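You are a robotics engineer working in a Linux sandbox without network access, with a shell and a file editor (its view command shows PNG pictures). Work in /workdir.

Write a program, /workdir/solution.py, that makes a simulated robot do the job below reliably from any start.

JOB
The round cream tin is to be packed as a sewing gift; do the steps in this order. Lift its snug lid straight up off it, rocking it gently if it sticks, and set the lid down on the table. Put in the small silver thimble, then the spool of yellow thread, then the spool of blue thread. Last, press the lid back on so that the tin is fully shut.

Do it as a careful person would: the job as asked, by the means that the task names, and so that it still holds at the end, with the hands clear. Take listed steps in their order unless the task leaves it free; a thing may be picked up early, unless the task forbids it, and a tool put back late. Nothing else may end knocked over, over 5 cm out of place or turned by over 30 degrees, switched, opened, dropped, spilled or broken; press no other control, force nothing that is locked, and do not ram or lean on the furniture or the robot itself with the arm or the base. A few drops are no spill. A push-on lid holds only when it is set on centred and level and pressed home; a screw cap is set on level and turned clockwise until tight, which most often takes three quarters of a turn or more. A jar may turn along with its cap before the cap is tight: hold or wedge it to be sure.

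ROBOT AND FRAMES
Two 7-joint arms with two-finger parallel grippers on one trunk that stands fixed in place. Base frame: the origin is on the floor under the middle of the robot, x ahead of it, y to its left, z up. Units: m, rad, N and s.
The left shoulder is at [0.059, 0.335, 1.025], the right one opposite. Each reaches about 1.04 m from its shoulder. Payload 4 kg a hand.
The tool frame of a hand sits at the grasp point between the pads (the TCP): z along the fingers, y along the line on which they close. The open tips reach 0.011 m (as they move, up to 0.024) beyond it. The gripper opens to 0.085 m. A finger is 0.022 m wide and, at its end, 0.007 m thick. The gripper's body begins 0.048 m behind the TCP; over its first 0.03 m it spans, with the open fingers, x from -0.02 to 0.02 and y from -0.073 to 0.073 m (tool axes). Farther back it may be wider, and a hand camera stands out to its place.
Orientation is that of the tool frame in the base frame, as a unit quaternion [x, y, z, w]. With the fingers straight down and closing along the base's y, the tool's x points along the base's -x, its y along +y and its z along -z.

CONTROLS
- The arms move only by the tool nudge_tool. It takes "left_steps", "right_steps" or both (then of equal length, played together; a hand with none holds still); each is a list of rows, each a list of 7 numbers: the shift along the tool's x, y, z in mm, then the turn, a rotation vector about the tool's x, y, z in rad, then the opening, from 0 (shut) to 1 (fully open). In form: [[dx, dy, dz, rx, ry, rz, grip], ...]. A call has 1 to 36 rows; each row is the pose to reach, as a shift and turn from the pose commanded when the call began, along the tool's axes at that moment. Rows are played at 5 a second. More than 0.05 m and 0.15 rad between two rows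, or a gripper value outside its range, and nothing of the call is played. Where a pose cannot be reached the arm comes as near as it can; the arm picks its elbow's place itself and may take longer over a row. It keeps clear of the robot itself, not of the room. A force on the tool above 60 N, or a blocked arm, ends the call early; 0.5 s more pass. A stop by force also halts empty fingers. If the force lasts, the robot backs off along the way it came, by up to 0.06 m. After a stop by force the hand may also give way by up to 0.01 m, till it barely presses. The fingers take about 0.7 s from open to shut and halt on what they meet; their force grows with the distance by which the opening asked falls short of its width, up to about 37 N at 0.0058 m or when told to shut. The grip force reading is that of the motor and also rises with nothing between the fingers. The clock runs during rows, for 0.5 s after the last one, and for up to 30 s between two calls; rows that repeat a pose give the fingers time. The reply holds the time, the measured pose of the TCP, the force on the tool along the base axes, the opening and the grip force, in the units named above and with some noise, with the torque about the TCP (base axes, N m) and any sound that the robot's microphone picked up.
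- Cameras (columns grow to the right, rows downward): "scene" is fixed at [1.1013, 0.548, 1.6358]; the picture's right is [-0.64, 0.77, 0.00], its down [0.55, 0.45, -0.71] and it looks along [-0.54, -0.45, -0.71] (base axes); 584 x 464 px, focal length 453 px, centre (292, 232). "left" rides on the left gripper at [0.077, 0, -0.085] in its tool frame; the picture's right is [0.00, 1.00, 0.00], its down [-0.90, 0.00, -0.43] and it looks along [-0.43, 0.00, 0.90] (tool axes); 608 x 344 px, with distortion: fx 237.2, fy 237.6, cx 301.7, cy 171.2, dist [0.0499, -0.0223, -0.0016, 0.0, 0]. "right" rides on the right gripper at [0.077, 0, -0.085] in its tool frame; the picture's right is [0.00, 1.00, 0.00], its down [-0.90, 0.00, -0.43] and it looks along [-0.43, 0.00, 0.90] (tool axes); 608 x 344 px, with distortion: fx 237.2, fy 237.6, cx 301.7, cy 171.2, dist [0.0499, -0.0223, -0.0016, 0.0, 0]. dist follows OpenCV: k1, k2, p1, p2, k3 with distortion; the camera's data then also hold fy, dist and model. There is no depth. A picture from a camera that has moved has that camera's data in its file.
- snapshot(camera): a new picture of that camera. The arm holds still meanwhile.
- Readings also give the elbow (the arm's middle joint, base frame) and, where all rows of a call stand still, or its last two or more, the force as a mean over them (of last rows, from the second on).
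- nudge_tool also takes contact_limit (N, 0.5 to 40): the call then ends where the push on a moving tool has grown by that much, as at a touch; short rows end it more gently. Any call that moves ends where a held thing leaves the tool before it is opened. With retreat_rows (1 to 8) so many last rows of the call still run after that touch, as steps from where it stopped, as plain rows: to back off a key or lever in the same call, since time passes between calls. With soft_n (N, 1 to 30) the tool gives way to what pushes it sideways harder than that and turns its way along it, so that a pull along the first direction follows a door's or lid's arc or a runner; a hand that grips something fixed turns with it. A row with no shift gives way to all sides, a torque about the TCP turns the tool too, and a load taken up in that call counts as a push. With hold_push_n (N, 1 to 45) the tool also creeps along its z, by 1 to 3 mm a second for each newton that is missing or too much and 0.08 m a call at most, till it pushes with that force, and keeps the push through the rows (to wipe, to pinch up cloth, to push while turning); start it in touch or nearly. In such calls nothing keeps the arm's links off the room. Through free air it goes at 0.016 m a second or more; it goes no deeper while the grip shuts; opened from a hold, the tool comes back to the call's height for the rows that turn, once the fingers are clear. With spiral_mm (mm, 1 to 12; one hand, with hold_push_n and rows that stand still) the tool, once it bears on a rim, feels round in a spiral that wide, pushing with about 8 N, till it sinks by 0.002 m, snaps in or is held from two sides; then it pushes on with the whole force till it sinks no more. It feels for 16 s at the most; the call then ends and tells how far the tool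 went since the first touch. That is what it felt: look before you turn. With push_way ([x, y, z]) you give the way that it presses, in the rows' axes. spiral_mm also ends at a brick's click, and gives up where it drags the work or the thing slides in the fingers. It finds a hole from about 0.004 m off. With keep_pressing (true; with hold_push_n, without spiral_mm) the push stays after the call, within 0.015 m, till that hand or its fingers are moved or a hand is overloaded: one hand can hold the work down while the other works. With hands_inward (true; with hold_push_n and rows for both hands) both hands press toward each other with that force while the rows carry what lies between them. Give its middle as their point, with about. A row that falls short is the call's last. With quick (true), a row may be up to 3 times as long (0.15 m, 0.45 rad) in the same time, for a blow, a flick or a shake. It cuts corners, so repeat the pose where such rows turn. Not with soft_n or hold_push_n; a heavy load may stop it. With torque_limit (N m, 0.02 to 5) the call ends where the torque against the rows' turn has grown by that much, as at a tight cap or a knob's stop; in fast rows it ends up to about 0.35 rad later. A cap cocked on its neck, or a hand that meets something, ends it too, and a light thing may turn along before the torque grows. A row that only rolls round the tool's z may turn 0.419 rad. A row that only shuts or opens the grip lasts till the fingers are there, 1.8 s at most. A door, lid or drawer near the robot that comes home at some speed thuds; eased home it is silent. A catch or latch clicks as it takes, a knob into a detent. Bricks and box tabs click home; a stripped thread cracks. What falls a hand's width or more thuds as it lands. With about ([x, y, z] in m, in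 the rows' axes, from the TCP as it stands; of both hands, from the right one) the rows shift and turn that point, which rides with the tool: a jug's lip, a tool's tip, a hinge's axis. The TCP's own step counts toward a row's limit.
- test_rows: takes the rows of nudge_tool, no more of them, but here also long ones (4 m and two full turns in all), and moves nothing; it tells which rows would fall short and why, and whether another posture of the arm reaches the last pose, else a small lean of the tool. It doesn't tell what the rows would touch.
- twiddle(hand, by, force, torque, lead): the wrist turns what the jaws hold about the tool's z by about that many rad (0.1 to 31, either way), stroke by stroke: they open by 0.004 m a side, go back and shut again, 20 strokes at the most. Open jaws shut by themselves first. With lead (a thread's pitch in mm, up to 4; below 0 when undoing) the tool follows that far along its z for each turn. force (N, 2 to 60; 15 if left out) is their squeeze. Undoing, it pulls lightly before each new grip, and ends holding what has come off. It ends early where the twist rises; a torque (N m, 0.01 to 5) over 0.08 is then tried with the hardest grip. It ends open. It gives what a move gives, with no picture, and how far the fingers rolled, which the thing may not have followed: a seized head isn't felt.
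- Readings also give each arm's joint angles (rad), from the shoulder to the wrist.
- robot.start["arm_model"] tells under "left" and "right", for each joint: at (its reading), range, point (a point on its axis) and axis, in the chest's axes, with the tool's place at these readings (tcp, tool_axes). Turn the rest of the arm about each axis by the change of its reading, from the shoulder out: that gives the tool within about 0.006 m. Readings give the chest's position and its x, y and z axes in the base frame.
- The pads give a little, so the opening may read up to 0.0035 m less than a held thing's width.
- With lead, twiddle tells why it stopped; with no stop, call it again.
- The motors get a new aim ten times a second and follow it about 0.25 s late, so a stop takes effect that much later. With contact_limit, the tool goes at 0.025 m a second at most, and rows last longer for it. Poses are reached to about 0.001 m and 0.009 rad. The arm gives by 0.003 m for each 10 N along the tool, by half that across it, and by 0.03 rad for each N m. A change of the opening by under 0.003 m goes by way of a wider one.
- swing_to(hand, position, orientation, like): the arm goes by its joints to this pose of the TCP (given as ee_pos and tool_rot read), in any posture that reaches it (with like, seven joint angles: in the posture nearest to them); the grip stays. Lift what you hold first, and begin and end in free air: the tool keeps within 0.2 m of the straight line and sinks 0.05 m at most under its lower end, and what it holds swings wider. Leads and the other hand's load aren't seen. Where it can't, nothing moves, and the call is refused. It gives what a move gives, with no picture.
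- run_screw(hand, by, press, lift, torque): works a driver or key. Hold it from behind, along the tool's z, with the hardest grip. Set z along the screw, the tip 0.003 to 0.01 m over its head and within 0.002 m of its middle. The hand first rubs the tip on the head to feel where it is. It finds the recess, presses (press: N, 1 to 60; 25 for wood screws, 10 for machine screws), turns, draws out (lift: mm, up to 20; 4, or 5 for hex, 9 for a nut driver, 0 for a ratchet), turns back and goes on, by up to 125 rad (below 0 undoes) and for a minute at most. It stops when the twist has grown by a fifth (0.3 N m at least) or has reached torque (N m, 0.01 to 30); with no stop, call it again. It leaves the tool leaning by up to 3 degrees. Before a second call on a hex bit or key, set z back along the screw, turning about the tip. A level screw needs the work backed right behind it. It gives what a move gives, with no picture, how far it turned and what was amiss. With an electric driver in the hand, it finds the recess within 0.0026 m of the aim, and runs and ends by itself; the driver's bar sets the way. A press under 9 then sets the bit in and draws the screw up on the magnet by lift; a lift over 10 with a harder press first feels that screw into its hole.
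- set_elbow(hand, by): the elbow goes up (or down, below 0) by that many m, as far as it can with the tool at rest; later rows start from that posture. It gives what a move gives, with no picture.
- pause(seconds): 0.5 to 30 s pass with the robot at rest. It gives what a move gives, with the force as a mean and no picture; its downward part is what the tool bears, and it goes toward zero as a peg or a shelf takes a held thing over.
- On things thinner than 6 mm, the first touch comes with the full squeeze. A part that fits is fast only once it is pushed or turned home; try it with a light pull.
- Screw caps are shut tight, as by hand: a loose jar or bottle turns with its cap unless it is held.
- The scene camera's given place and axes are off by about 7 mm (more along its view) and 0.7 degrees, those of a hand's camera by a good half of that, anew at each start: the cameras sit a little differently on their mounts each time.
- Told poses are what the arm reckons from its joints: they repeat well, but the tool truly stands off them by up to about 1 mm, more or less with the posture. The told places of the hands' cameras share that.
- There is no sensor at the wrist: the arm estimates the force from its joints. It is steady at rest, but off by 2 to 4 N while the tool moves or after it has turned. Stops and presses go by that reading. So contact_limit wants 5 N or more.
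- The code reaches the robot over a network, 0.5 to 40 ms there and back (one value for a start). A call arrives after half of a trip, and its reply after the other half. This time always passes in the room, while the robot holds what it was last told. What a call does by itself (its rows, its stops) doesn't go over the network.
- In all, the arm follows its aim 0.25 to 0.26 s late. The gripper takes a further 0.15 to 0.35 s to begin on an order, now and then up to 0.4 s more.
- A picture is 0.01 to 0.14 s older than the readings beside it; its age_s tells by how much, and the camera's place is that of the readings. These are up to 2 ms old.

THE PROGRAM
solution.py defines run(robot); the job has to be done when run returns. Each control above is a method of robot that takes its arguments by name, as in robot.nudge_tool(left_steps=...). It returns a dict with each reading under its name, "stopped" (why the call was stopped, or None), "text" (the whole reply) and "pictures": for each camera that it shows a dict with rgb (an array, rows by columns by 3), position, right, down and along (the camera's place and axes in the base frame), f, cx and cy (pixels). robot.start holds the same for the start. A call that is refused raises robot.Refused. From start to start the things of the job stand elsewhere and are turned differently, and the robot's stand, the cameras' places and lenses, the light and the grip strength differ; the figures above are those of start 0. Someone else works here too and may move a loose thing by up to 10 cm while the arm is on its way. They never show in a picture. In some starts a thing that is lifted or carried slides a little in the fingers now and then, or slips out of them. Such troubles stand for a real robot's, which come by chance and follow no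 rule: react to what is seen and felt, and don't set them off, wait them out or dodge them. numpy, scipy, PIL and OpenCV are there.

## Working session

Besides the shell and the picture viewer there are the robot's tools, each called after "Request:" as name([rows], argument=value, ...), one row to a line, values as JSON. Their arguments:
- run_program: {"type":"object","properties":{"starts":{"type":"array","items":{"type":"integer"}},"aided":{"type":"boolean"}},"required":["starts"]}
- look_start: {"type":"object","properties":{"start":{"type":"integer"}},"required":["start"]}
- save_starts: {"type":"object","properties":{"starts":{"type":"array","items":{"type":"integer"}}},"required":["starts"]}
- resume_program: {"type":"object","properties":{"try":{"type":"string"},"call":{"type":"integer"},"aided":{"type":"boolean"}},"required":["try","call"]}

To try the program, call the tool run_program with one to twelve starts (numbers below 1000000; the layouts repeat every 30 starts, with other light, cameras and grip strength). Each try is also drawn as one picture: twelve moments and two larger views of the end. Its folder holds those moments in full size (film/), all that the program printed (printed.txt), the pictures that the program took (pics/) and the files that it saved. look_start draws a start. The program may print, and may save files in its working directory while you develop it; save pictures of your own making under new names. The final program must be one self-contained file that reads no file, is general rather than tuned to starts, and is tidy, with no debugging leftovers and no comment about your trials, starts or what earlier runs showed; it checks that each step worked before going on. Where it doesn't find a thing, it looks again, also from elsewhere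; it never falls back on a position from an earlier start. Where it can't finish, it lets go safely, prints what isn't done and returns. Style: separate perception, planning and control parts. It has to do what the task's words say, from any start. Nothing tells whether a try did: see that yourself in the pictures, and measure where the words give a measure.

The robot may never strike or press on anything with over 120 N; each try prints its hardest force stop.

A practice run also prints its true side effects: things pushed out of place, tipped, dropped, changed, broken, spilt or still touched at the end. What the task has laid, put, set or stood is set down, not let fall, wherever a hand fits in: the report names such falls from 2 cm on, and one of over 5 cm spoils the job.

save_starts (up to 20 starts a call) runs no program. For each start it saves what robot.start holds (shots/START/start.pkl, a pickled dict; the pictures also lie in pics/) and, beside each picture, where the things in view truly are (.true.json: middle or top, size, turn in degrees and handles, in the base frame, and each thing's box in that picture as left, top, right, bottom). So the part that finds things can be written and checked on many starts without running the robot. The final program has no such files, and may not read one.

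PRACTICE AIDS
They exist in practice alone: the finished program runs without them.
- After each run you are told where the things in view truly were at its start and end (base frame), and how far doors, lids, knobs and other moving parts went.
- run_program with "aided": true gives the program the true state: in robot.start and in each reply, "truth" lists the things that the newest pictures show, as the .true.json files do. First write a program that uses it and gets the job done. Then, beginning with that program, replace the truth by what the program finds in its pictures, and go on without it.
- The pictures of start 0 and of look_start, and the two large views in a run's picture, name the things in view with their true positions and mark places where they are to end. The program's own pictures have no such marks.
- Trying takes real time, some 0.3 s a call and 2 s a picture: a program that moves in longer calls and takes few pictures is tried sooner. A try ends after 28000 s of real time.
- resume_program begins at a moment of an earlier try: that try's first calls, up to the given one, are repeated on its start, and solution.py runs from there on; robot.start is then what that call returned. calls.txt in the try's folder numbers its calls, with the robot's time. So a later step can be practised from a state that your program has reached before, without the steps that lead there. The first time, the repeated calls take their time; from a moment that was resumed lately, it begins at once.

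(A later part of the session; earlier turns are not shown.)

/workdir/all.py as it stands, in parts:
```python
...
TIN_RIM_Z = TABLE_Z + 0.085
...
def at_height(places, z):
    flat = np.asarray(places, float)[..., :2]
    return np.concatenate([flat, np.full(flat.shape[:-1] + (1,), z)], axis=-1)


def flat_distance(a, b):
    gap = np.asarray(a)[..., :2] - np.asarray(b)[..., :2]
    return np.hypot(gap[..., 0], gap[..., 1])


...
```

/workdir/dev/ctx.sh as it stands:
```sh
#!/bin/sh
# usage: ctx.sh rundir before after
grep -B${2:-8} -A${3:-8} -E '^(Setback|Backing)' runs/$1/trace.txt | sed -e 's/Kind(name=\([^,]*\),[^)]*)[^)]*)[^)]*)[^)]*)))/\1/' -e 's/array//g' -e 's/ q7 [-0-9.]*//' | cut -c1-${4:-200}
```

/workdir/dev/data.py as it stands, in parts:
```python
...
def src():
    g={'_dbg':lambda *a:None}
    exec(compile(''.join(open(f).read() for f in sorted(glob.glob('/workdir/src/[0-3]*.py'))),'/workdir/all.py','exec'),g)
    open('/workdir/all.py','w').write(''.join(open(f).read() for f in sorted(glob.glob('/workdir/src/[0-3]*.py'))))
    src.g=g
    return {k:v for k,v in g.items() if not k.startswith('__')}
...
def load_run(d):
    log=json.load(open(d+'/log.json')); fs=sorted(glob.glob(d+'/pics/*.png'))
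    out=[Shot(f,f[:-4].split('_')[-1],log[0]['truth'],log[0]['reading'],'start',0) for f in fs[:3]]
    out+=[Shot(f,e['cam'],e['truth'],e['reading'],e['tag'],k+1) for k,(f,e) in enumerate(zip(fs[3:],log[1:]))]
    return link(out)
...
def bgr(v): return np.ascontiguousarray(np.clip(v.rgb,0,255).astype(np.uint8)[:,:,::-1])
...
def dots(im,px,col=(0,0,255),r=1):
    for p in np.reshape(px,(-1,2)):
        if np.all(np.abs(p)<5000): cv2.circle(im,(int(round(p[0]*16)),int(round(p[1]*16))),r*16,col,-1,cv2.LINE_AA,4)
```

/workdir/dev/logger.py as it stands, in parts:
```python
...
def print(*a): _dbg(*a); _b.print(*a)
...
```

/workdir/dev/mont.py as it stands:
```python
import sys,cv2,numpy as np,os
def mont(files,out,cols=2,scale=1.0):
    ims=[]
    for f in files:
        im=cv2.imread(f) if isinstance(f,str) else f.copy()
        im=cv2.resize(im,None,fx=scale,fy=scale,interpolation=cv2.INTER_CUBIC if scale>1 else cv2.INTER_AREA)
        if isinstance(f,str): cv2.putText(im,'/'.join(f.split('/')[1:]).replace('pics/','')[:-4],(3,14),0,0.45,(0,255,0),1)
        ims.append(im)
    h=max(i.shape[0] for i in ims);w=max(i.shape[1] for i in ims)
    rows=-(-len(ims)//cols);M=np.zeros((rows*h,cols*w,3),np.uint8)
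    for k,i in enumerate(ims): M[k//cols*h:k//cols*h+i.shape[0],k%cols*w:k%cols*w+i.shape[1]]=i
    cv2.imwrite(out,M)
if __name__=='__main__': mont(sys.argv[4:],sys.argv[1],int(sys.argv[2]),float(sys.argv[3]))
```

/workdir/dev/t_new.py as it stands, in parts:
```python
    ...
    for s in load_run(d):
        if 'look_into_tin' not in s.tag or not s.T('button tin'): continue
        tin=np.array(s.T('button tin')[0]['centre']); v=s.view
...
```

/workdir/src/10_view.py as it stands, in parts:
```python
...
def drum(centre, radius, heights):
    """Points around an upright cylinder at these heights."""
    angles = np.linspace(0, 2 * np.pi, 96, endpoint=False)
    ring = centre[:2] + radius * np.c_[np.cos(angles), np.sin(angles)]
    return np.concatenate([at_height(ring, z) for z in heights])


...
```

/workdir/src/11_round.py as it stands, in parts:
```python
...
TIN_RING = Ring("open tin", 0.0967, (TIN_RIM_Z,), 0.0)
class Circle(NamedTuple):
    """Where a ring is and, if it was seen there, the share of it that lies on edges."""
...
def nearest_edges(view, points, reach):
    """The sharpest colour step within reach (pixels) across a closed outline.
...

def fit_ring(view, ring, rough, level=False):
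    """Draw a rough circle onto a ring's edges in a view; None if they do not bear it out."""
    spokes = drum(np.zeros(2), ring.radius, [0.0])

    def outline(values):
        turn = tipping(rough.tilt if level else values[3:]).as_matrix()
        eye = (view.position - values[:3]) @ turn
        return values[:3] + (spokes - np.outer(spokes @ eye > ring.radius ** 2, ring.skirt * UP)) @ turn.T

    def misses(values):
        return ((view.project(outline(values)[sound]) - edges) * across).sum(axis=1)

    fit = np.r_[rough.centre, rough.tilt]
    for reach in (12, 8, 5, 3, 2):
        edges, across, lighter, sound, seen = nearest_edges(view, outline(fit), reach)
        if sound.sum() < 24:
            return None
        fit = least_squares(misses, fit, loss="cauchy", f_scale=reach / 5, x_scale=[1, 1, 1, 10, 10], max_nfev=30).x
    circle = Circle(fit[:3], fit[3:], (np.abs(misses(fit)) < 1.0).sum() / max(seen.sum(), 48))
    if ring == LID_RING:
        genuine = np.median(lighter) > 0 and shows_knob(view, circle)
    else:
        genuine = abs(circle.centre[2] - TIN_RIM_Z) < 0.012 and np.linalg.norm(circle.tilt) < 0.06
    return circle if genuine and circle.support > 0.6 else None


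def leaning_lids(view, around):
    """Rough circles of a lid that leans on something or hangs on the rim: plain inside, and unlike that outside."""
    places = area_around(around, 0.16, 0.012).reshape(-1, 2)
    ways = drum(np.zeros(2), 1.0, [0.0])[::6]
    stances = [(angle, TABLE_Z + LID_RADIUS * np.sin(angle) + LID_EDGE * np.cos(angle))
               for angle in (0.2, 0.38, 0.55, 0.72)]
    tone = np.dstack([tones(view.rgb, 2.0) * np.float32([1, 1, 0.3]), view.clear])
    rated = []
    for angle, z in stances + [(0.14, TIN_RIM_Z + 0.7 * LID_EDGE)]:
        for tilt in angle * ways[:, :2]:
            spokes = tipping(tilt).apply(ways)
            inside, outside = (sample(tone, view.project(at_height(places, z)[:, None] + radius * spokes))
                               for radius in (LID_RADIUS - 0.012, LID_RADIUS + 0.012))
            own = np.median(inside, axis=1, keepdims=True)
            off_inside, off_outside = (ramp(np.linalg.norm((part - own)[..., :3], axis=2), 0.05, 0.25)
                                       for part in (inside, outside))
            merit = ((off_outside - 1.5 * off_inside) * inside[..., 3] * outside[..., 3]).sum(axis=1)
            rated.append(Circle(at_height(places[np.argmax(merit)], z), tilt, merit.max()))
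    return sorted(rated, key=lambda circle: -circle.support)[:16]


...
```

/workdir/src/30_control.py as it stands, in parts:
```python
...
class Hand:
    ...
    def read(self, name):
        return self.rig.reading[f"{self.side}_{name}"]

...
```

```bash
cd /workdir && sh dev/ctx.sh 023_start137 9 26 170 | grep -v snap; echo; grep -A16 "#28 " runs/023_start141/trace.txt | grep -v "snap\|spool \[" | cut -c1-170; echo; head -24 runs/023_start142/trace.txt | grep -v "spool \[" | cut -c1-150
```

```text
sight blue spool [0.701, -0.035]=1.00 [0.839, -0.133]=0.31
  #62 115.9 cpu0.6 move<home_in<pack R [0.7009, -0.0354, 0.9308] F [0.0, 0.0, -1.0] o 0.0483   
  #63 119.5  feel<home_in<pack R [0.7011, -0.0358, 0.8552] F [-0.4, 1.5, -1.3] o 0.0483    spool[0.611, -0.024, 0.801]/0
close blue spool [0.702, -0.037]=0.09 [-95.0262  -7.    ] 0.028
  #65 121.2  move<rise<home_in R [0.7015, -0.0358, 0.9304] F [0.3, 1.5, -1.2] o 0.0483   
  #66 122.5  move<home_in<pack R [0.7007, -0.0342, 0.9306] F [2.2, 1.1, -1.5] o 0.0853   
sight blue spool [0.802, -0.103]L0.0=0.31 [0.839, -0.133]=0.31
Setback in 'put in the blue spool': it is not where it was seen.
  #68 127.2 cpu0.6 move<stand_by<withdraw R [0.5193, -0.2111, 1.0647] F [0.6, -1.0, 0.9] o 0.0853   
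sight blue spool [0.775, 0.189]=0.29 [0.776, 0.242]=0.26
sight blue spool [0.612, -0.023]=0.78 [0.841, -0.14]L-0.0=0.43
  #71 132.1 cpu2.0 move<look_down_on<look_into_tin R [0.639, 0.0992, 0.9537] F [0.8, -2.1, 1.7] o 0.0853   
ring open tin c[0.6402, 0.0996, 0.8654] s[-0.006, -0.007] sup0.92
  #73 134.9  move<home_in<pack R [0.6128, -0.0237, 0.9312] F [-0.7, 0.9, 0.2] o 0.0853   
sight blue spool [0.611, -0.024]=1.21
  #75 139.2  move<home_in<pack R [0.6096, -0.0318, 0.9288] F [-0.4, -1.6, -0.2] o 0.0483   
  #76 142.7  feel<home_in<pack R [0.6093, -0.0315, 0.8536] F [0.6, 2.9, -1.7] o 0.0483   
close blue spool [0.611, -0.024]=0.75 [-105.6971  -35.    ] 0.028
slot [0.018 0.027 0.024] [-97.4688 -35.    ]
  #78 145.1  feel<pick<pack R [0.6094, -0.0321, 0.8114] F [0.1, -0.7, 1.9] o 0.0483   
  #79 146.2  set_fingers<pick<pack R [0.6093, -0.032, 0.8113] F [0.5, -1.2, 1.7] o 0.0273    spool[0.611, -0.024, 0.802]/0
  #80 148.1  move<rise<pack R [0.6093, -0.032, 0.9291] F [0.4, -0.4, -0.8] o 0.0273    spool[0.612, -0.024, 0.919]/0
  #81 150.4  move<pack R [0.657, 0.1188, 0.9277] F [0.7, -2.4, 1.4] o 0.0273    spool[0.658, 0.126, 0.916]/1
rim with item c[0.6412, 0.0994, 0.8673] s[-0.006, -0.007] sup0.65
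  #83 153.2  move<put_down<pack R [0.6571, 0.1185, 0.8354] F [-0.1, -1.9, 0.8] o 0.0273    spool[0.656, 0.095, 0.805]/0 spool[0.658, 0.126, 0.823]/1
  #84 155.6  feel<put_down<pack R [0.6566, 0.1191, 0.8179] F [1.0, 2.4, 0.3] o 0.0273 stopped in row 10 (right hand): TOUCH   spool[0.655, 0.095, 0.805]/0 spool[0.658, 0.
  #85 156.7  set_fingers<put_down<pack R [0.657, 0.1184, 0.8176] F [0.5, 2.0, -2.0] o 0.0367    spool[0.658, 0.126, 0.805]/0
  #86 159.8  move<rise<pack R [0.6573, 0.1186, 0.9282] F [-1.0, 1.4, -0.9] o 0.0367   

  #28 48.4  feel<home_in<pack L [0.752, 0.4011, 0.8355] F [-1.1, -0.5, -0.3] o 0.0377 q7 1.854    thimble[0.834, 0.365, 0.791]/0
close thimble [0.754, 0.402]=-0.01 [80.4646 -7.    ] 0.018
  #30 50.3  move<rise<home_in L [0.7513, 0.4008, 0.9311] F [-0.6, -0.1, 0.4] o 0.0377 q7 1.847   
  #31 51.6  move<home_in<pack L [0.7516, 0.3998, 0.9313] F [-1.1, -0.6, 1.0] o 0.0847 q7 1.808   
sight thimble [0.835, 0.365]=0.76 [0.799, 0.481]L3.0=0.28
  #33 57.0 cpu1.5 move<home_in<pack L [0.8308, 0.3646, 0.9299] F [-1.4, 0.5, 0.9] o 0.0847 q7 0.012   
sight thimble [0.835, 0.365]=0.61 [0.9, 0.455]=0.30
  #35 60.0 cpu1.5 move<home_in<pack L [0.8311, 0.3655, 0.9306] F [-0.5, -0.2, 1.4] o 0.0377 q7 0.014   
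  #36 64.3  feel<home_in<pack L [0.8314, 0.3656, 0.8348] F [0.0, -0.5, 1.5] o 0.0377 q7 0.014   

  #1 3.1 cpu0.5 move<stand_by<withdraw R [0.5656, -0.4758, 1.0637] F [0.5, -1.0, 0.2] o 0.0851 q7 2.272    tin[0.69, -0.15, 0.822]/0 thimble[0.639, 0.
  #3 13.0  move<stand_by<withdraw L [0.5644, 0.1431, 1.064] F [-0.2, 0.1, 0.5] o 0.0851 q7 2.754   
  #4  snap 1 left overviews<scan_table<survey
  #5  snap 2 right overviews<scan_table<survey
sight thimble [0.639, 0.31]=0.81 [0.763, -0.074]=0.38
sight thimble [0.471, -0.838]L4.7=0.40 [0.486, -0.654]L0.0=0.25
  #6 19.8 cpu4.0 move<look_down_on<look_at_lid R [0.6877, -0.1665, 0.9561] F [0.7, -1.3, -2.0] o 0.0851 q7 2.707   
  #7  snap 3 right look_down_on<look_at_lid<set_lid_aside
ring lid c[0.6909, -0.1507, 0.8671] s[-0.003, -0.011] sup0.98
  #8 21.5  move<look_down_on<look_at_lid R [0.6908, -0.1505, 0.9556] F [0.7, -3.1, 1.0] o 0.0851 q7 2.717    spool[1.02, 0.105, 0.801]/0
  #9  snap 4 right look_down_on<look_at_lid<set_lid_aside
ring lid c[0.6902, -0.1504, 0.8671] s[-0.004, -0.009] sup0.96
  #10  snap 5 left set_lid_aside
  #11 23.6  move<take_lid<set_lid_aside R [0.691, -0.1502, 0.9148] F [0.1, -1.8, -1.2] o 0.04 q7 2.695   
  #12  snap 6 right take_lid<set_lid_aside
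lid close c[0.6903, -0.1505, 0.867] s[-0.005, -0.007] sup0.99
  #13 25.3  feel<pick<take_lid R [0.6909, -0.1501, 0.8944] F [-0.2, 0.9, 1.1] o 0.04 q7 2.684   
  #14 26.4  set_fingers<pick<take_lid R [0.6908, -0.1505, 0.8944] F [0.6, 0.7, 2.2] o 0.0211 q7 2.684   
  #15 28.1  move<work_lid_loose<set_lid_aside R [0.6911, -0.1498, 0.9025] F [-0.4, -0.1, 0.9] o 0.0211 q7 2.69  ['heard: pop']  lid[0.69, -0.149, 0.87
  #16  snap 7 left work_lid_loose<set_lid_aside
```

```bash
cd /workdir && cat > dev/margins.py <<'E'
import sys,re,glob,numpy as np
M={}
for f in sorted(sum([glob.glob('/workdir/runs/%s*/trace.txt'%a) for a in sys.argv[1:]],[])):
    n=f.split('/')[-2].replace('start',''); prev=''; wanted=False
    for l in open(f):
        m=re.match(r'(close|newcomer) (\w+).*?=([-0-9.]+)',l)
        if m: M.setdefault(m[1]+' '+m[2],[]).append((float(m[3]),n))
        m=re.match(r'(ring lid|ring open|lid close|held lid|rim with).*sup([0-9.]+)',l)
        if m: M.setdefault(m[1],[]).append((float(m[2]),n))
        m=re.match(r'(ring lid|ring open|lid close|held lid|rim with).*None',l)
        if m: M.setdefault(m[1],[]).append((0,n))
        m=re.match(r'sight (\w+).*?=([-0-9.]+)',l)
        if m and 'snap' in prev and 'home_in' in prev: M.setdefault('hover '+m[1],[]).append((float(m[2]),n))
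        prev=l
for k,v in M.items(): print(k,len(v),' '.join('%.2f(%s)'%x for x in sorted(v)[:6]))
E
python dev/margins.py 021 022 023; python dev/margins.py 012 017 018 | grep -E "^(ring|lid|held|rim)"
```

```text
ring lid 71 0.90(021_103) 0.91(021_103) 0.94(021_103) 0.94(021_103) 0.94(021_104) 0.95(021_104)
lid close 34 0.93(023_141) 0.95(021_103) 0.95(023_135) 0.97(023_133) 0.97(023_136) 0.98(023_138)
ring open 101 0.78(021_103) 0.81(021_103) 0.82(021_103) 0.83(023_132) 0.84(021_103) 0.86(021_103)
hover thimble 19 0.35(021_104) 0.60(021_103) 0.61(023_141) 0.62(023_133) 0.62(023_139) 0.63(023_141)
close thimble 18 -0.01(023_141) 0.40(021_104) 0.43(023_132) 0.44(023_141) 0.49(022_130) 0.49(023_131)
rim with 45 0.63(023_142) 0.64(023_136) 0.65(023_137) 0.70(023_140) 0.72(023_139) 0.74(023_132)
newcomer thimble 15 0.54(021_103) 0.60(023_140) 0.71(023_139) 0.75(023_138) 0.79(023_133) 0.86(023_135)
hover yellow 25 0.90(023_134) 0.90(023_142) 0.92(023_138) 0.93(021_104) 0.96(021_103) 0.98(023_132)
close yellow 21 0.01(023_139) 0.02(021_104) 0.06(023_131) 0.09(023_132) 0.85(021_104) 0.86(023_134)
newcomer yellow 16 0.02(021_103) 0.47(023_138) 0.58(021_104) 0.63(021_103) 0.72(023_135) 0.74(023_139)
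hover blue 20 0.31(023_137) 1.00(023_137) 1.02(021_103) 1.04(021_103) 1.05(023_133) 1.07(023_141)
close blue 19 0.09(023_137) 0.75(023_137) 0.77(021_104) 0.77(023_134) 1.02(023_135) 1.06(021_103)
newcomer blue 17 0.04(021_103) 0.09(023_135) 0.55(023_141) 0.56(023_142) 0.72(021_104) 0.73(023_131)
held lid 34 0.94(023_136) 0.94(023_138) 0.96(023_133) 0.96(023_134) 0.96(023_139) 0.97(023_131)
ring lid 112 0.92(017_26) 0.95(012_106) 0.95(017_23) 0.95(017_26) 0.95(018_111) 0.95(018_111)
lid close 60 0.92(012_109) 0.94(018_111) 0.95(017_115) 0.95(017_15) 0.95(017_16) 0.96(012_105)
ring open 143 0.73(018_103) 0.76(018_103) 0.77(018_103) 0.77(018_103) 0.79(018_103) 0.79(018_103)
rim with 48 0.68(017_115) 0.70(017_113) 0.71(017_16) 0.72(018_101) 0.73(017_113) 0.75(018_111)
held lid 38 0.95(018_101) 0.96(017_114) 0.96(017_22) 0.96(017_22) 0.97(017_15) 0.97(017_5)
```

```bash
cd /workdir && cat > dev/t_rim.py <<'E'
import sys; sys.path.insert(0,'dev')
from data import *
globals().update(src())
import inspect,re
code=open('src/11_round.py').read(); code=code[code.index('def fit_ring'):code.index('def leaning_lids')]
rng=np.random.default_rng(0); ims=[]; shots=[]
for d in sorted(sum([glob.glob('runs/%s*'%a) for a in sys.argv[1:]],[])):
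    for s in load_run(d):
        if s.T('button tin'): tin=at_height(s.T('button tin')[0]['centre'],TIN_RIM_Z)
        if s.tag.startswith('pack'): shots.append((s,s.view,tin))
for tol in (1.0,1.5,2.0):
    exec(re.sub(r'circle.support > \S+','True',code).replace('< 1.0)','< %f)'%tol),src.g); T=[];F=[]
    for s,v,tin in shots:
        c=src.g['fit_ring'](v,TIN_RING,Circle(tin,np.array([0,-.008])),True); T.append((c.support,flat_distance(c.centre,tin)) if c else (0,0))
        if tol==1 and c and c.support<.69:
            im=bgr(v); e,_,_,_,_=nearest_edges(v,drum(c.centre,TIN_RING.radius,[c.centre[2]]),2); dots(im,e); ims.append(im)
        for k in range(6):
            a=rng.uniform(0,7); g=tin+rng.uniform(.02,.1)*np.array([np.cos(a),np.sin(a),0]); c=src.g['fit_ring'](v,TIN_RING,Circle(g),True)
            F.append(c.support if c and flat_distance(c.centre,g)<.006 else 0)
    T=np.array(T); print(tol,len(T),np.sort(T[:,0])[:6].round(2),T[:,1].max(),np.sort(F)[::-1][:6].round(2))
mont(ims[:4],'v/rim.png',2)
E
python dev/t_rim.py 017 018 023
```

```text
1.0 84 [0.67 0.68 0.68 0.68 0.7  0.71] 0.0032096694795565907 [0.45 0.45 0.44 0.43 0.43 0.42]
1.5 84 [0.71 0.72 0.73 0.73 0.73 0.74] 0.0032096694795565907 [0.58 0.57 0.53 0.53 0.53 0.51]
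2.0 84 [0.75 0.77 0.79 0.8  0.82 0.83] 0.0032096694795565907 [0.73 0.72 0.67 0.66 0.65 0.62]
```

View /workdir/v/rim.png

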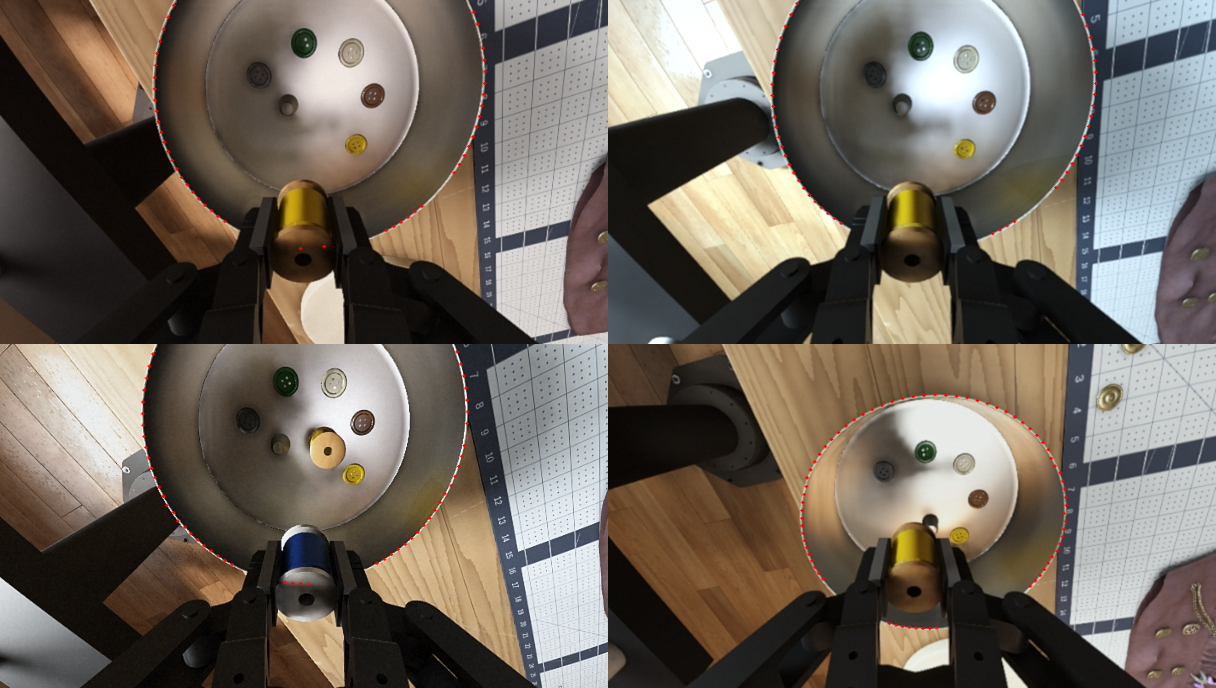

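```bash
cd /workdir; ls; cat dev/build.sh; wc -l src/*.py; cat src/11_round.py
```

```text
__pycache__
all.py
dev
pics
runs
shots
solution.py
src
start0
v
cd /workdir
if [ "$1" = final ]; then cat src/*.py | grep -v '^ *_dbg(' > solution.py; else cat src/*.py dev/logger.py > solution.py; [ -n "$1" ] && echo "_INJECT=$1" >> solution.py; fi
python -m py_compile solution.py && wc -l solution.py
  103 src/00_common.py
  156 src/10_view.py
  160 src/11_round.py
  222 src/12_items.py
   73 src/13_room.py
  324 src/20_planning.py
  190 src/30_control.py
  398 src/40_job.py
 1626 total


# =============================================================================
# Perception: tin and lid
# =============================================================================

class Ring(NamedTuple):
    """A large round outline: the heights at which it lies level, and how far its skirt hangs below it."""
    name: str
    radius: float
    heights: tuple
    skirt: float


LID_RING = Ring("lid", 0.099, (LID_HOME_Z + LID_EDGE, TABLE_Z + LID_EDGE), LID_EDGE)
TIN_RING = Ring("open tin", 0.0967, (TIN_RIM_Z,), 0.0)


class Circle(NamedTuple):
    """Where a ring is and, if it was seen there, the share of it that lies on edges."""
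    centre: np.ndarray
    tilt: np.ndarray = LEVEL
    support: float = 0.0


def circle_votes(view, area, radius, z):
    """For each cell of an area: the share of a level circle around it that runs along edges."""
    cell = area[1, 0, 0] - area[0, 0, 0]
    image, seen = from_above(view, np.log(view.rgb + 25), area, z)
    gx, gy = np.gradient(cv2.GaussianBlur(image, (0, 0), 0.8), axis=(0, 1))
    weight = cv2.erode(seen, np.ones((3, 3), np.uint8)) / ((gx * gx + gy * gy).sum(axis=2) + 0.003)
    reach = int(radius / cell) + 3
    x, y = np.mgrid[-reach:reach + 1, -reach:reach + 1]
    ring = np.exp(-(np.hypot(x, y) - radius / cell) ** 2) * np.exp(2j * np.arctan2(y, x))
    ring /= np.abs(ring).sum()
    return (cv2.filter2D(weight * (gx * gx - gy * gy).sum(axis=2), -1, ring.real, borderType=cv2.BORDER_CONSTANT)
            + cv2.filter2D(weight * (2 * gx * gy).sum(axis=2), -1, ring.imag, borderType=cv2.BORDER_CONSTANT))


def spot_rings(views, ring):
    """Rough centres at which the views agree on such a ring, the likeliest at each height first."""
    for z in ring.heights:
        agreed = 0.0
        for view in views:
            votes = np.maximum(circle_votes(view, WORK_AREA, ring.radius, z) - 0.1, 0)
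            nearness = 0.8 / np.linalg.norm(at_height(WORK_AREA, z) - view.position, axis=2)
            agreed = agreed + cv2.dilate(votes, np.ones((17, 17), np.uint8)) + np.minimum(nearness, 2) * votes
        yield from (at_height(centre, z) for centre in peaks(agreed, WORK_AREA, 0.5, ring.radius, 2))


def nearest_edges(view, points, reach):
    """The sharpest colour step within reach (pixels) across a closed outline.

    Gives the steps' pixels, the ways across, how much lighter it is inside (0 without a step), and which are in view.
    """
    pixels = view.project(points)
    across = unit(np.roll(pixels, -1, axis=0) - np.roll(pixels, 1, axis=0))[:, ::-1] * [1, -1]
    steps = np.arange(-reach - 4, reach + 4.01, 0.5)
    lines = pixels[:, None] + steps[:, None] * across[:, None]
    colours = sample(view.rgb, lines)
    sharpness = np.linalg.norm(ndimage.gaussian_filter1d(colours, 1.6, axis=1, order=1), axis=2)
    rows, peak = np.arange(len(points)), 8 + np.argmax(sharpness[:, 8:-8], axis=1)
    before, top, after = (sharpness[rows, peak + step] for step in (-1, 0, 1))
    offset = steps[peak] + 0.25 * (after - before) / np.maximum(2 * top - before - after, 1e-6)
    seen = sample(view.clear, lines).min(axis=1) > 0.99
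    sound = seen & (top > 1.5) & (top >= np.maximum(before, after))
    lighter = (colours[rows, peak + 8] - colours[rows, peak - 8]).mean(axis=1)
    return (pixels + offset[:, None] * across)[sound], across[sound], lighter[sound], sound, seen


def shows_knob(view, lid):
    """Whether there is a dark spot where this lid's knob would be, as far as the fingers let that be seen."""
    knob, plate = (lid.centre + tipping(lid.tilt).apply(drum(np.zeros(2), radius, [height - LID_EDGE]))
                   for radius, height in ((0.6 * KNOB_RADIUS, KNOB_TOP), (0.5 * LID_RADIUS, LID_HEIGHT)))
    dark, light = (np.median(sample(view.rgb, view.project(points))) for points in (knob, plate))
    return dark < 0.85 * light or view.sees(np.r_[knob, plate]).mean() < 0.9


def fit_ring(view, ring, rough, level=False):
    """Draw a rough circle onto a ring's edges in a view; None if they do not bear it out."""
    spokes = drum(np.zeros(2), ring.radius, [0.0])

    def outline(values):
        turn = tipping(rough.tilt if level else values[3:]).as_matrix()
        eye = (view.position - values[:3]) @ turn
        return values[:3] + (spokes - np.outer(spokes @ eye > ring.radius ** 2, ring.skirt * UP)) @ turn.T

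    def misses(values):
        return ((view.project(outline(values)[sound]) - edges) * across).sum(axis=1)

    fit = np.r_[rough.centre, rough.tilt]
    for reach in (12, 8, 5, 3, 2):
        edges, across, lighter, sound, seen = nearest_edges(view, outline(fit), reach)
        if sound.sum() < 24:
            return None
        fit = least_squares(misses, fit, loss="cauchy", f_scale=reach / 5, x_scale=[1, 1, 1, 10, 10], max_nfev=30).x
    circle = Circle(fit[:3], fit[3:], (np.abs(misses(fit)) < 1.0).sum() / max(seen.sum(), 48))
    if ring == LID_RING:
        genuine = np.median(lighter) > 0 and shows_knob(view, circle)
    else:
        genuine = abs(circle.centre[2] - TIN_RIM_Z) < 0.012 and np.linalg.norm(circle.tilt) < 0.06
    return circle if genuine and circle.support > 0.6 else None


def leaning_lids(view, around):
    """Rough circles of a lid that leans on something or hangs on the rim: plain inside, and unlike that outside."""
    places = area_around(around, 0.16, 0.012).reshape(-1, 2)
    ways = drum(np.zeros(2), 1.0, [0.0])[::6]
    stances = [(angle, TABLE_Z + LID_RADIUS * np.sin(angle) + LID_EDGE * np.cos(angle))
               for angle in (0.2, 0.38, 0.55, 0.72)]
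    tone = np.dstack([tones(view.rgb, 2.0) * np.float32([1, 1, 0.3]), view.clear])
    rated = []
    for angle, z in stances + [(0.14, TIN_RIM_Z + 0.7 * LID_EDGE)]:
        for tilt in angle * ways[:, :2]:
            spokes = tipping(tilt).apply(ways)
            inside, outside = (sample(tone, view.project(at_height(places, z)[:, None] + radius * spokes))
                               for radius in (LID_RADIUS - 0.012, LID_RADIUS + 0.012))
            own = np.median(inside, axis=1, keepdims=True)
            off_inside, off_outside = (ramp(np.linalg.norm((part - own)[..., :3], axis=2), 0.05, 0.25)
                                       for part in (inside, outside))
            merit = ((off_outside - 1.5 * off_inside) * inside[..., 3] * outside[..., 3]).sum(axis=1)
            rated.append(Circle(at_height(places[np.argmax(merit)], z), tilt, merit.max()))
    return sorted(rated, key=lambda circle: -circle.support)[:16]


def sight_ring(view, ring, expected):
    """The ring in a view from above, where it is expected or else near there; or None."""
    def level_ones():
        area = area_around(expected.centre, 0.3)
        return [Circle(at_height(centre, z)) for z in ring.heights
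                for centre in peaks(circle_votes(view, area, ring.radius, z), area, 0.1, 0.03, 2)]

    def leaning_ones():
        return leaning_lids(view, expected.centre) if ring == LID_RING else []

    best = None
    for guesses in (lambda: [expected], level_ones, leaning_ones):
        fits = [best] + [fit_ring(view, ring, guess) for guess in guesses()]
        best = max(filter(None, fits), key=lambda circle: circle.support, default=None)
        if best and best.support > 0.85:
            break
    return best


def lid_place(circle):
    """The lid's place and tilt from its outline; if it nearly lies flat on the table or shut, it is taken to do so."""
    place = circle.centre - tipping(circle.tilt).apply(LID_EDGE * UP)
    for z in (TABLE_Z, LID_HOME_Z):
        if abs(place[2] - z) < 0.0035 and np.linalg.norm(circle.tilt) < 0.04:
            return at_height(circle.centre, z), LEVEL
    return place, circle.tilt


def tin_stayed(before, after, tin):
    """Whether the tin's foot shows at the same place in two views from one spot."""
    band = np.concatenate([drum(tin, TIN_RADIUS + out, [TABLE_Z]) for out in np.arange(-0.008, 0.008, 0.001)])
    band = band[unit(band - tin) @ unit(at_height(before.position - tin, 0)) > 0.4]
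    first, second = (sample(edge_field(view), view.project(band)).ravel() for view in (before, after))
    _dbg("stayed", unit(first) @ unit(second), before.sees(band).mean())
    return before.sees(band).mean() < 0.3 or unit(first) @ unit(second) > 0.5
```

```bash
cd /workdir; cat src/40_job.py
```

```text
# =============================================================================
# Control: the job
# =============================================================================

TRIES = 7
PRESS_FORCES = (22.0, 35.0)


class Job:
    """What is known of the things, and the steps. Each step looks afresh, so it can be tried again after a setback."""

    def __init__(self, robot):
        self.rig = Rig(robot)
        self.hands = {side: Hand(self.rig, side) for side in SIDES}
        self.tin = at_height(WORK_AREA.mean(axis=(0, 1)), TABLE_Z)
        self.lid = None
        self.lid_tilt = LEVEL
        self.bare_spots = None
        self.loose = {}
        self.handled = set()
        self.vain_places = []
        self.least_score = {THIMBLE: LIKELY, YELLOW_SPOOL: CLEAR, BLUE_SPOOL: CLEAR}
        self.packed = {}            # with places counted from the tin's middle
        self.tin_look = None
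        self.look_before = None     # the tin as it was before the item in hand was taken

    # ---- Looking -------------------------------------------------------------

    def stand_by(self, side, aside=HAND_GAP):
        hand, pose = self.hands[side], lookout_pose(side, self.tin, aside=aside)
        if np.linalg.norm(hand.pose.point - pose.point) > 0.03 or hand.pose.pitch != pose.pitch:
            try:
                hand.move(pose, opening=FULL_OPENING)
            finally:
                hand.untangle()
        return hand

    def use(self, side, *places):
        """One hand, after the other has made way for it at the tin and at these places."""
        other = OTHER_SIDE[side]
        self.stand_by(other, HAND_GAP + max(OUTWARD[other] * (place[1] - self.tin[1]) for place in (self.tin, *places)))
        return self.hands[side]

    def withdraw(self):
        """Both hands stand by, the one nearer to the tin first."""
        for side in sorted(SIDES, key=lambda side: OUTWARD[side] * (self.hands[side].point[1] - self.tin[1])):
            self.stand_by(side)

    def overviews(self):
        """Views of the table: first from where the hands stand by, then from one other place after another."""
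        self.withdraw()
        yield [hand.view() for hand in self.hands.values()]
        for side, pose in further_lookouts(self.tin):
            hand = self.use(side, pose.point)
            hand.move(pose, opening=FULL_OPENING)
            yield [hand.view()]

    def ring_guesses(self, ring, overviews):
        for views in overviews:
            yield from filter(reachable, spot_rings(views + [View(self.rig.picture("scene"))], ring))

    def look_down_on(self, ring, expected, side=None, pitch=0.0):
        """View a ring from right above: where it was last, else wherever one shows."""
        tried = []
        for guess in chain([expected], map(Circle, self.ring_guesses(ring, self.overviews()))):
            while len(tried) < 8 and all(flat_distance(guess.centre, other) > 0.005 for other in tried):
                tried.append(guess.centre)
                hand = self.use(side or nearest_side(guess.centre, self.tin), guess.centre)
                hand.move(peering_pose(hand.side, guess.centre, pitch), opening=FULL_OPENING)
                view = hand.view()
                circle = sight_ring(view, ring, guess)
                _dbg("ring", ring.name, circle)
                if circle and flat_distance(circle.centre, guess.centre) < 0.012:
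                    return view, circle
                guess = circle or guess
        raise Setback(f"the {ring.name} is not in sight")

    def lid_outline(self):
        return Circle(self.lid + tipping(self.lid_tilt).apply(LID_EDGE * UP), self.lid_tilt)

    def look_at_lid(self, side=None):
        _, circle = self.look_down_on(LID_RING, self.lid_outline(), side)
        self.lid, self.lid_tilt = lid_place(circle)
        if self.lid[2] == LID_HOME_Z:
            self.tin = at_height(self.lid, TABLE_Z)

    def look_into_tin(self, side, pitch=0.0):
        view, rim = self.look_down_on(TIN_RING, Circle(at_height(self.tin, TIN_RIM_Z)), side, pitch)
        self.tin, self.tin_look = at_height(rim.centre, TABLE_Z), TinLook(side, view, rim)

    def note_items(self, views, area, wanted):
        """Update where the unpacked items are; gives the kinds that were seen."""
        seen = set()
        for kind in PACKING_ORDER[len(self.packed):]:
            sightings = [self.weighed(sighting) for view in views
                         for sighting in sight_items(view, kind, area, self.tin, self.lid)
                         if reachable(sighting.item.foot)]
            item = likeliest(sightings, self.least_score[kind] if kind in wanted else SURE)
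            if item:
                self.loose[kind] = item
                seen.add(kind)
        return seen

    def weighed(self, sighting):
        """An item is likelier where it was seen last, less so where it was sought in vain, and may lie once handled."""
        item = sighting.item

        def count(others):
            return sum(other.kind == item.kind and flat_distance(other.foot, item.foot) < 0.012 for other in others)

        toppled = item.kind in self.handled and item.heading is not None
        return Sighting(item, sighting.score + 0.1 * (count(self.loose.values()) - count(self.vain_places) + toppled))

    def scan_table(self, wanted):
        """Look over the table until all wanted items have been seen."""
        missing = set(wanted)
        for views in self.overviews():
            missing -= self.note_items(views, WORK_AREA, missing)
            self.bare_spots = self.bare_spots or bare_table(views, self.tin)
            if not missing:
                return
        if THIMBLE in missing:
            self.least_score[THIMBLE] = FAINT
        raise Setback("not in sight: " + ", ".join(kind.name for kind in missing))

    def survey(self):
        first_views = [hand.view() for hand in self.hands.values()]
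        shut_lid = LID_RING._replace(heights=LID_RING.heights[:1])
        centre = next(self.ring_guesses(shut_lid, chain([first_views], self.overviews())), None)
        if centre is None:
            raise Setback("the tin is not in sight")
        self.tin, self.lid = at_height(centre, TABLE_Z), at_height(centre, LID_HOME_Z)
        self.scan_table(PACKING_ORDER)

    # ---- The lid -------------------------------------------------------------

    def lid_crowds(self, item):
        return item.foot[2] == TABLE_Z and flat_distance(self.lid, item.foot) < LID_RADIUS + 0.025

    def lid_is_aside(self):
        return (self.lid[2] == TABLE_Z and flat_distance(self.lid, self.tin) > 2 * LID_RADIUS
                and not any(map(self.lid_crowds, self.loose.values())))

    def lid_is_seated(self):
        return (abs(self.lid[2] - LID_HOME_Z) < 0.007 and np.linalg.norm(self.lid_tilt) < 0.04
                and flat_distance(self.lid, self.tin) < 0.01)

    def lid_wrist(self):
        """About where the wrist is when a hand grips the knob."""
        return self.lid + tipping(self.lid_tilt).apply(HAND_LENGTH * UP)

    def parking_spot(self):
        spot = plan_parking(*self.bare_spots, self.tin, self.lid_wrist(), self.loose.values())
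        if spot is None:
            self.bare_spots = None
            self.scan_table(())
            raise Setback("there is no free spot for the lid")
        return spot

    def take_lid(self, hand, pitch):
        """Grip the knob, after a last look from just above it."""
        hand.move(knob_grasp(hand.side, self.lid, pitch, self.lid_tilt).raised(0.02), STEADY, opening=0.04)
        circle = fit_ring(hand.view(), LID_RING, self.lid_outline())
        _dbg("lid close", circle)
        if circle is None or flat_distance(circle.centre, self.lid_outline().centre) > 0.006:
            raise Setback("the lid is no longer where it was seen")
        self.lid, self.lid_tilt = lid_place(circle)
        if not hand.pick(knob_grasp(hand.side, self.lid, pitch, self.lid_tilt), 1.4 * KNOB_RADIUS, 2 * KNOB_RADIUS):
            raise Setback("the fingers did not close on the knob")

    def work_lid_loose(self, hand, watcher, before):
        """Draw the lid straight up; if the tin comes along, set it back and rock the lid."""
        for _ in range(4):
            hand.move(hand.taken_at.raised(0.008), CREEP)
            if tin_stayed(before, watcher.view(), self.tin) and not self.rig.lid_fast:
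                break
            hand.move(hand.taken_at.raised(0.002), CREEP)
            hand.rock()
        hand.move(hand.taken_at.raised(0.02), CREEP)
        if self.rig.lid_fast and not tin_stayed(before, watcher.view(), self.tin):
            raise Setback("the lid sticks")

    def carry_lid(self, hand, place):
        """Carry the gripped lid level to above a place; gives the pose in which it rests there."""
        rest = knob_grasp(hand.side, place, hand.pose.pitch)
        try:
            hand.rise()
            if hand.pose.tilt.any():
                hand.move(hand.pose._replace(tilt=LEVEL))
            hand.move(rest.at_z(CARRY_Z), STEADY)
        finally:
            self.lid, self.lid_tilt = hand.point - KNOB_WAIST * UP, LEVEL
        return rest

    def set_lid_aside(self):
        side = None
        for _ in range(2):
            if side != nearest_side(self.lid_wrist(), self.parking_spot()):
                side = nearest_side(self.lid_wrist(), self.parking_spot())
                self.look_at_lid(side)
        spot, seated = self.parking_spot(), self.lid_is_seated()
        hand, watcher = self.use(side, self.lid_wrist(), spot), self.hands[OTHER_SIDE[side]]
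        before = watcher.view()
        self.take_lid(hand, knob_pitch(side, [self.lid, self.lid_wrist(), spot]))
        if seated:
            self.work_lid_loose(hand, watcher, before)
        hand.put_down(self.carry_lid(hand, spot), 0.045)
        self.lid = spot
        hand.rise(STEADY)
        self.look_at_lid(side)
        if not self.lid_is_aside():
            raise Setback("the lid does not lie free on the table")

    def centre_lid(self, hand, rim):
        """Bring the held lid to just above the rim, level and centred; gives the pose in which it would be home."""
        home = rim.centre + (LID_HOME_Z + LID_EDGE - TIN_RIM_Z) * UP
        for _ in range(6):
            lid = sight_ring(hand.view(), LID_RING, Circle(hand.point - (KNOB_WAIST - LID_EDGE) * UP))
            _dbg("held lid", lid, lid and np.degrees(lid.tilt - rim.tilt), lid and 1000 * (home - lid.centre))
            if lid is None or np.linalg.norm(lid.tilt - hand.pose.tilt) > 0.2:
                raise Setback("the lid hangs askew")
            way, askew = home - lid.centre, lid.tilt - rim.tilt
            seat = hand.pose.at(hand.pose.point + way)
            if np.linalg.norm(askew) > 0.04:
                hand.move(hand.pose._replace(tilt=hand.pose.tilt - askew), SLOW)
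            elif np.hypot(way[0], way[1]) > 0.0008 or way[2] < -0.025:
                hand.move(seat.at(seat.point + 0.022 * UP), SLOW)
            else:
                return seat
        raise Setback("the lid does not settle over the tin")

    def seat_lid(self, side):
        pitch = knob_pitch(side, [self.lid, self.tin])
        self.look_into_tin(side, pitch)
        hand, watcher = self.use(side, self.lid), self.hands[OTHER_SIDE[side]]
        before = watcher.view()
        self.look_at_lid(side)
        self.take_lid(hand, pitch)
        self.carry_lid(hand, self.tin)
        if not tin_stayed(before, watcher.view(), self.tin):
            raise Setback("the tin is no longer where it was seen")
        seat = self.centre_lid(hand, self.tin_look.rim)
        if hand.feel(seat.at(seat.point + 0.004 * UP)) and hand.point[2] > seat.point[2] + 0.007:
            raise Setback("the lid caught on the rim")
        hand.set_fingers(0.036)
        self.lid = at_height(self.tin, LID_HOME_Z)

    def press_lid(self, side):
        """Press with the finger tips on both sides of the knob."""
        hand = self.use(side)
        home = knob_grasp(side, at_height(self.lid, LID_HOME_Z), hand.pose.pitch)
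        if hand.point[2] > home.point[2] + 0.012:
            hand.move(home.raised(0.012), SLOW, opening=0.036)
        for force in PRESS_FORCES:
            hand.feel(home.raised(-0.025), force=force)
            hand.move(home.raised(0.008), SLOW)
            if self.rig.lid_fast:
                break
        hand.rise(STEADY)

    def close_tin(self):
        if not self.lid_is_aside():
            self.look_at_lid()
        if not self.lid_is_aside() and not self.lid_is_seated():
            self.set_lid_aside()
        side = nearest_side(self.lid, self.tin)
        if self.lid_is_aside():
            self.seat_lid(side)
        self.press_lid(side)
        self.look_at_lid(side)
        if not (self.lid_is_seated() and self.lid[2] == LID_HOME_Z and self.rig.lid_fast):
            raise Setback("the lid has not snapped home")

    # ---- Thimble and spools --------------------------------------------------

    def grasp_for(self, item, sides=SIDES, clutter=()):
        obstacles = tin_obstacles(self.tin) + lid_obstacles(self.lid)
        for other in self.loose.values():
            if other.kind != item.kind:
                obstacles += item_obstacles(other)
        return plan_grasp(item, self.tin, obstacles, sides, clutter_obstacles(clutter))

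    def slot_for(self, grasp):
        obstacles = tin_obstacles(self.tin) + button_obstacles(find_buttons(self.tin_look.view, self.tin))
        for packed in self.packed.values():
            obstacles += item_obstacles(packed._replace(foot=packed.foot + self.tin))
        later = [self.loose[kind] for kind in PACKING_ORDER[len(self.packed) + 1:] if kind in self.loose]
        return plan_slot([grasp, *filter(None, map(self.grasp_for, later))], self.tin, obstacles)

    def lose_sight_of(self, kind, why):
        self.vain_places.append(self.loose.pop(kind))
        return Setback(why)

    def home_in(self, grasp):
        """Follow an item with the hand's camera until the fingers stand right over it; gives the final grasp."""
        hand, kind = self.hands[grasp.side], grasp.item.kind
        for _ in range(4):
            expected = self.loose[kind]
            self.use(hand.side, expected.foot).rise(STEADY)
            hand.move(hover_pose(grasp, self.tin), opening=FULL_OPENING)
            view = hand.view()
            if kind not in self.note_items([view], area_around(expected.foot, 0.16), [kind]):
                break
            item = self.loose[kind]
            grasp = self.grasp_for(item, [hand.side], clutter_around(view, item, self.loose.values()))
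            if grasp is None:
                raise Setback(f"the {hand.side} hand has no room to take it")
            if flat_distance(item.foot, expected.foot) > 0.02:
                continue
            hand.move(grasp.pose.at_z(CARRY_Z), opening=grasp.width + APPROACH_PLAY)
            if hand.feel(grasp.pose.at_z(last_look_z(item)), PROBE, 2 * TOUCH_FORCE):
                raise Setback("the hand met something on its way down")
            if hidden_by_tin(item, self.tin, hand.point, hand.rotation):
                return grasp
            close = finder_for(hand.view(), kind).recheck(item)
            _dbg("close", kind, [close], np.degrees(grasp.pose[1:3]), grasp.width)
            if close.score > (TRACE if kind == THIMBLE else FAINT):
                return grasp._replace(pose=grasp.pose.at(grasp.pose.point + close.item.foot - item.foot))
        raise self.lose_sight_of(kind, "it is not where it was seen")

    def has_arrived(self, kind):
        """Look into the tin for the item that has left the hand."""
        self.look_into_tin(self.look_before.side)
        item = likeliest(sight_newcomer(kind, self.look_before, self.tin_look), FAINT)
        if item:
            self.packed[kind], self.look_before = item._replace(foot=item.foot - self.tin), None
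            self.loose.pop(kind, None)
        return item is not None

    def pack(self, kind):
        if self.look_before and self.has_arrived(kind):
            return
        if kind not in self.loose:
            self.scan_table([kind])
        grasp = self.grasp_for(self.loose[kind])
        if grasp is None and self.lid_crowds(self.loose[kind]):
            self.set_lid_aside()
            grasp = self.grasp_for(self.loose[kind])
        if grasp is None:
            raise self.lose_sight_of(kind, "neither hand has room to take it")
        hand = self.hands[grasp.side]
        if self.tin_look is None or self.tin_look.side != hand.side:
            self.look_into_tin(hand.side)
        grasp = self.home_in(grasp)
        slot = self.slot_for(grasp)
        _dbg("slot", slot.point - self.tin, np.degrees(slot[1:3]))
        self.handled.add(kind)
        if not hand.pick(grasp.pose, 0.45 * grasp.width, grasp.width):
            raise self.lose_sight_of(kind, "the fingers did not close on it")
        del self.loose[kind]
        self.look_before = self.look_before or self.tin_look
        hand.rise(STEADY)
        hand.move(slot.at_z(CARRY_Z), STEADY)
        rim = fit_ring(hand.view(), TIN_RING, self.tin_look.rim, level=True)
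        _dbg("rim with item", rim)
        if rim is None or flat_distance(rim.centre, self.tin) > 0.006:
            raise Setback("the tin is no longer where it was seen")
        hand.put_down(slot, grasp.width + RELEASE_PLAY)
        hand.rise()
        if not self.has_arrived(kind):
            raise Setback("it does not show in the tin")

    # ---- Running the steps ---------------------------------------------------

    def recover(self):
        """After a setback: both hands empty and clear of the things, as far as that can be done."""
        self.tin_look = None
        for hand in self.hands.values():
            for _ in range(3):
                try:
                    hand.back_off()
                    break
                except Setback as setback:
                    print(f"Backing off: {setback}.")

    def persist(self, task, step):
        for _ in range(TRIES):
            try:
                step()
                return True
            except Setback as setback:
                print(f"Setback in '{task}': {setback}.")
                self.recover()
        return False


def run(robot):
    job = Job(robot)
    steps = {"find the things": job.survey, "set the lid aside": job.set_lid_aside}
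    steps.update({f"put in the {kind.name}": partial(job.pack, kind) for kind in PACKING_ORDER})
    steps["press the lid on"] = job.close_tin
    undone = list(steps)
    while undone and job.persist(undone[0], steps[undone[0]]):
        undone.pop(0)
    job.persist("take the hands away", job.withdraw)
    print("Not done: " + ", ".join(undone) + "." if undone else "The tin is packed and shut.")
```

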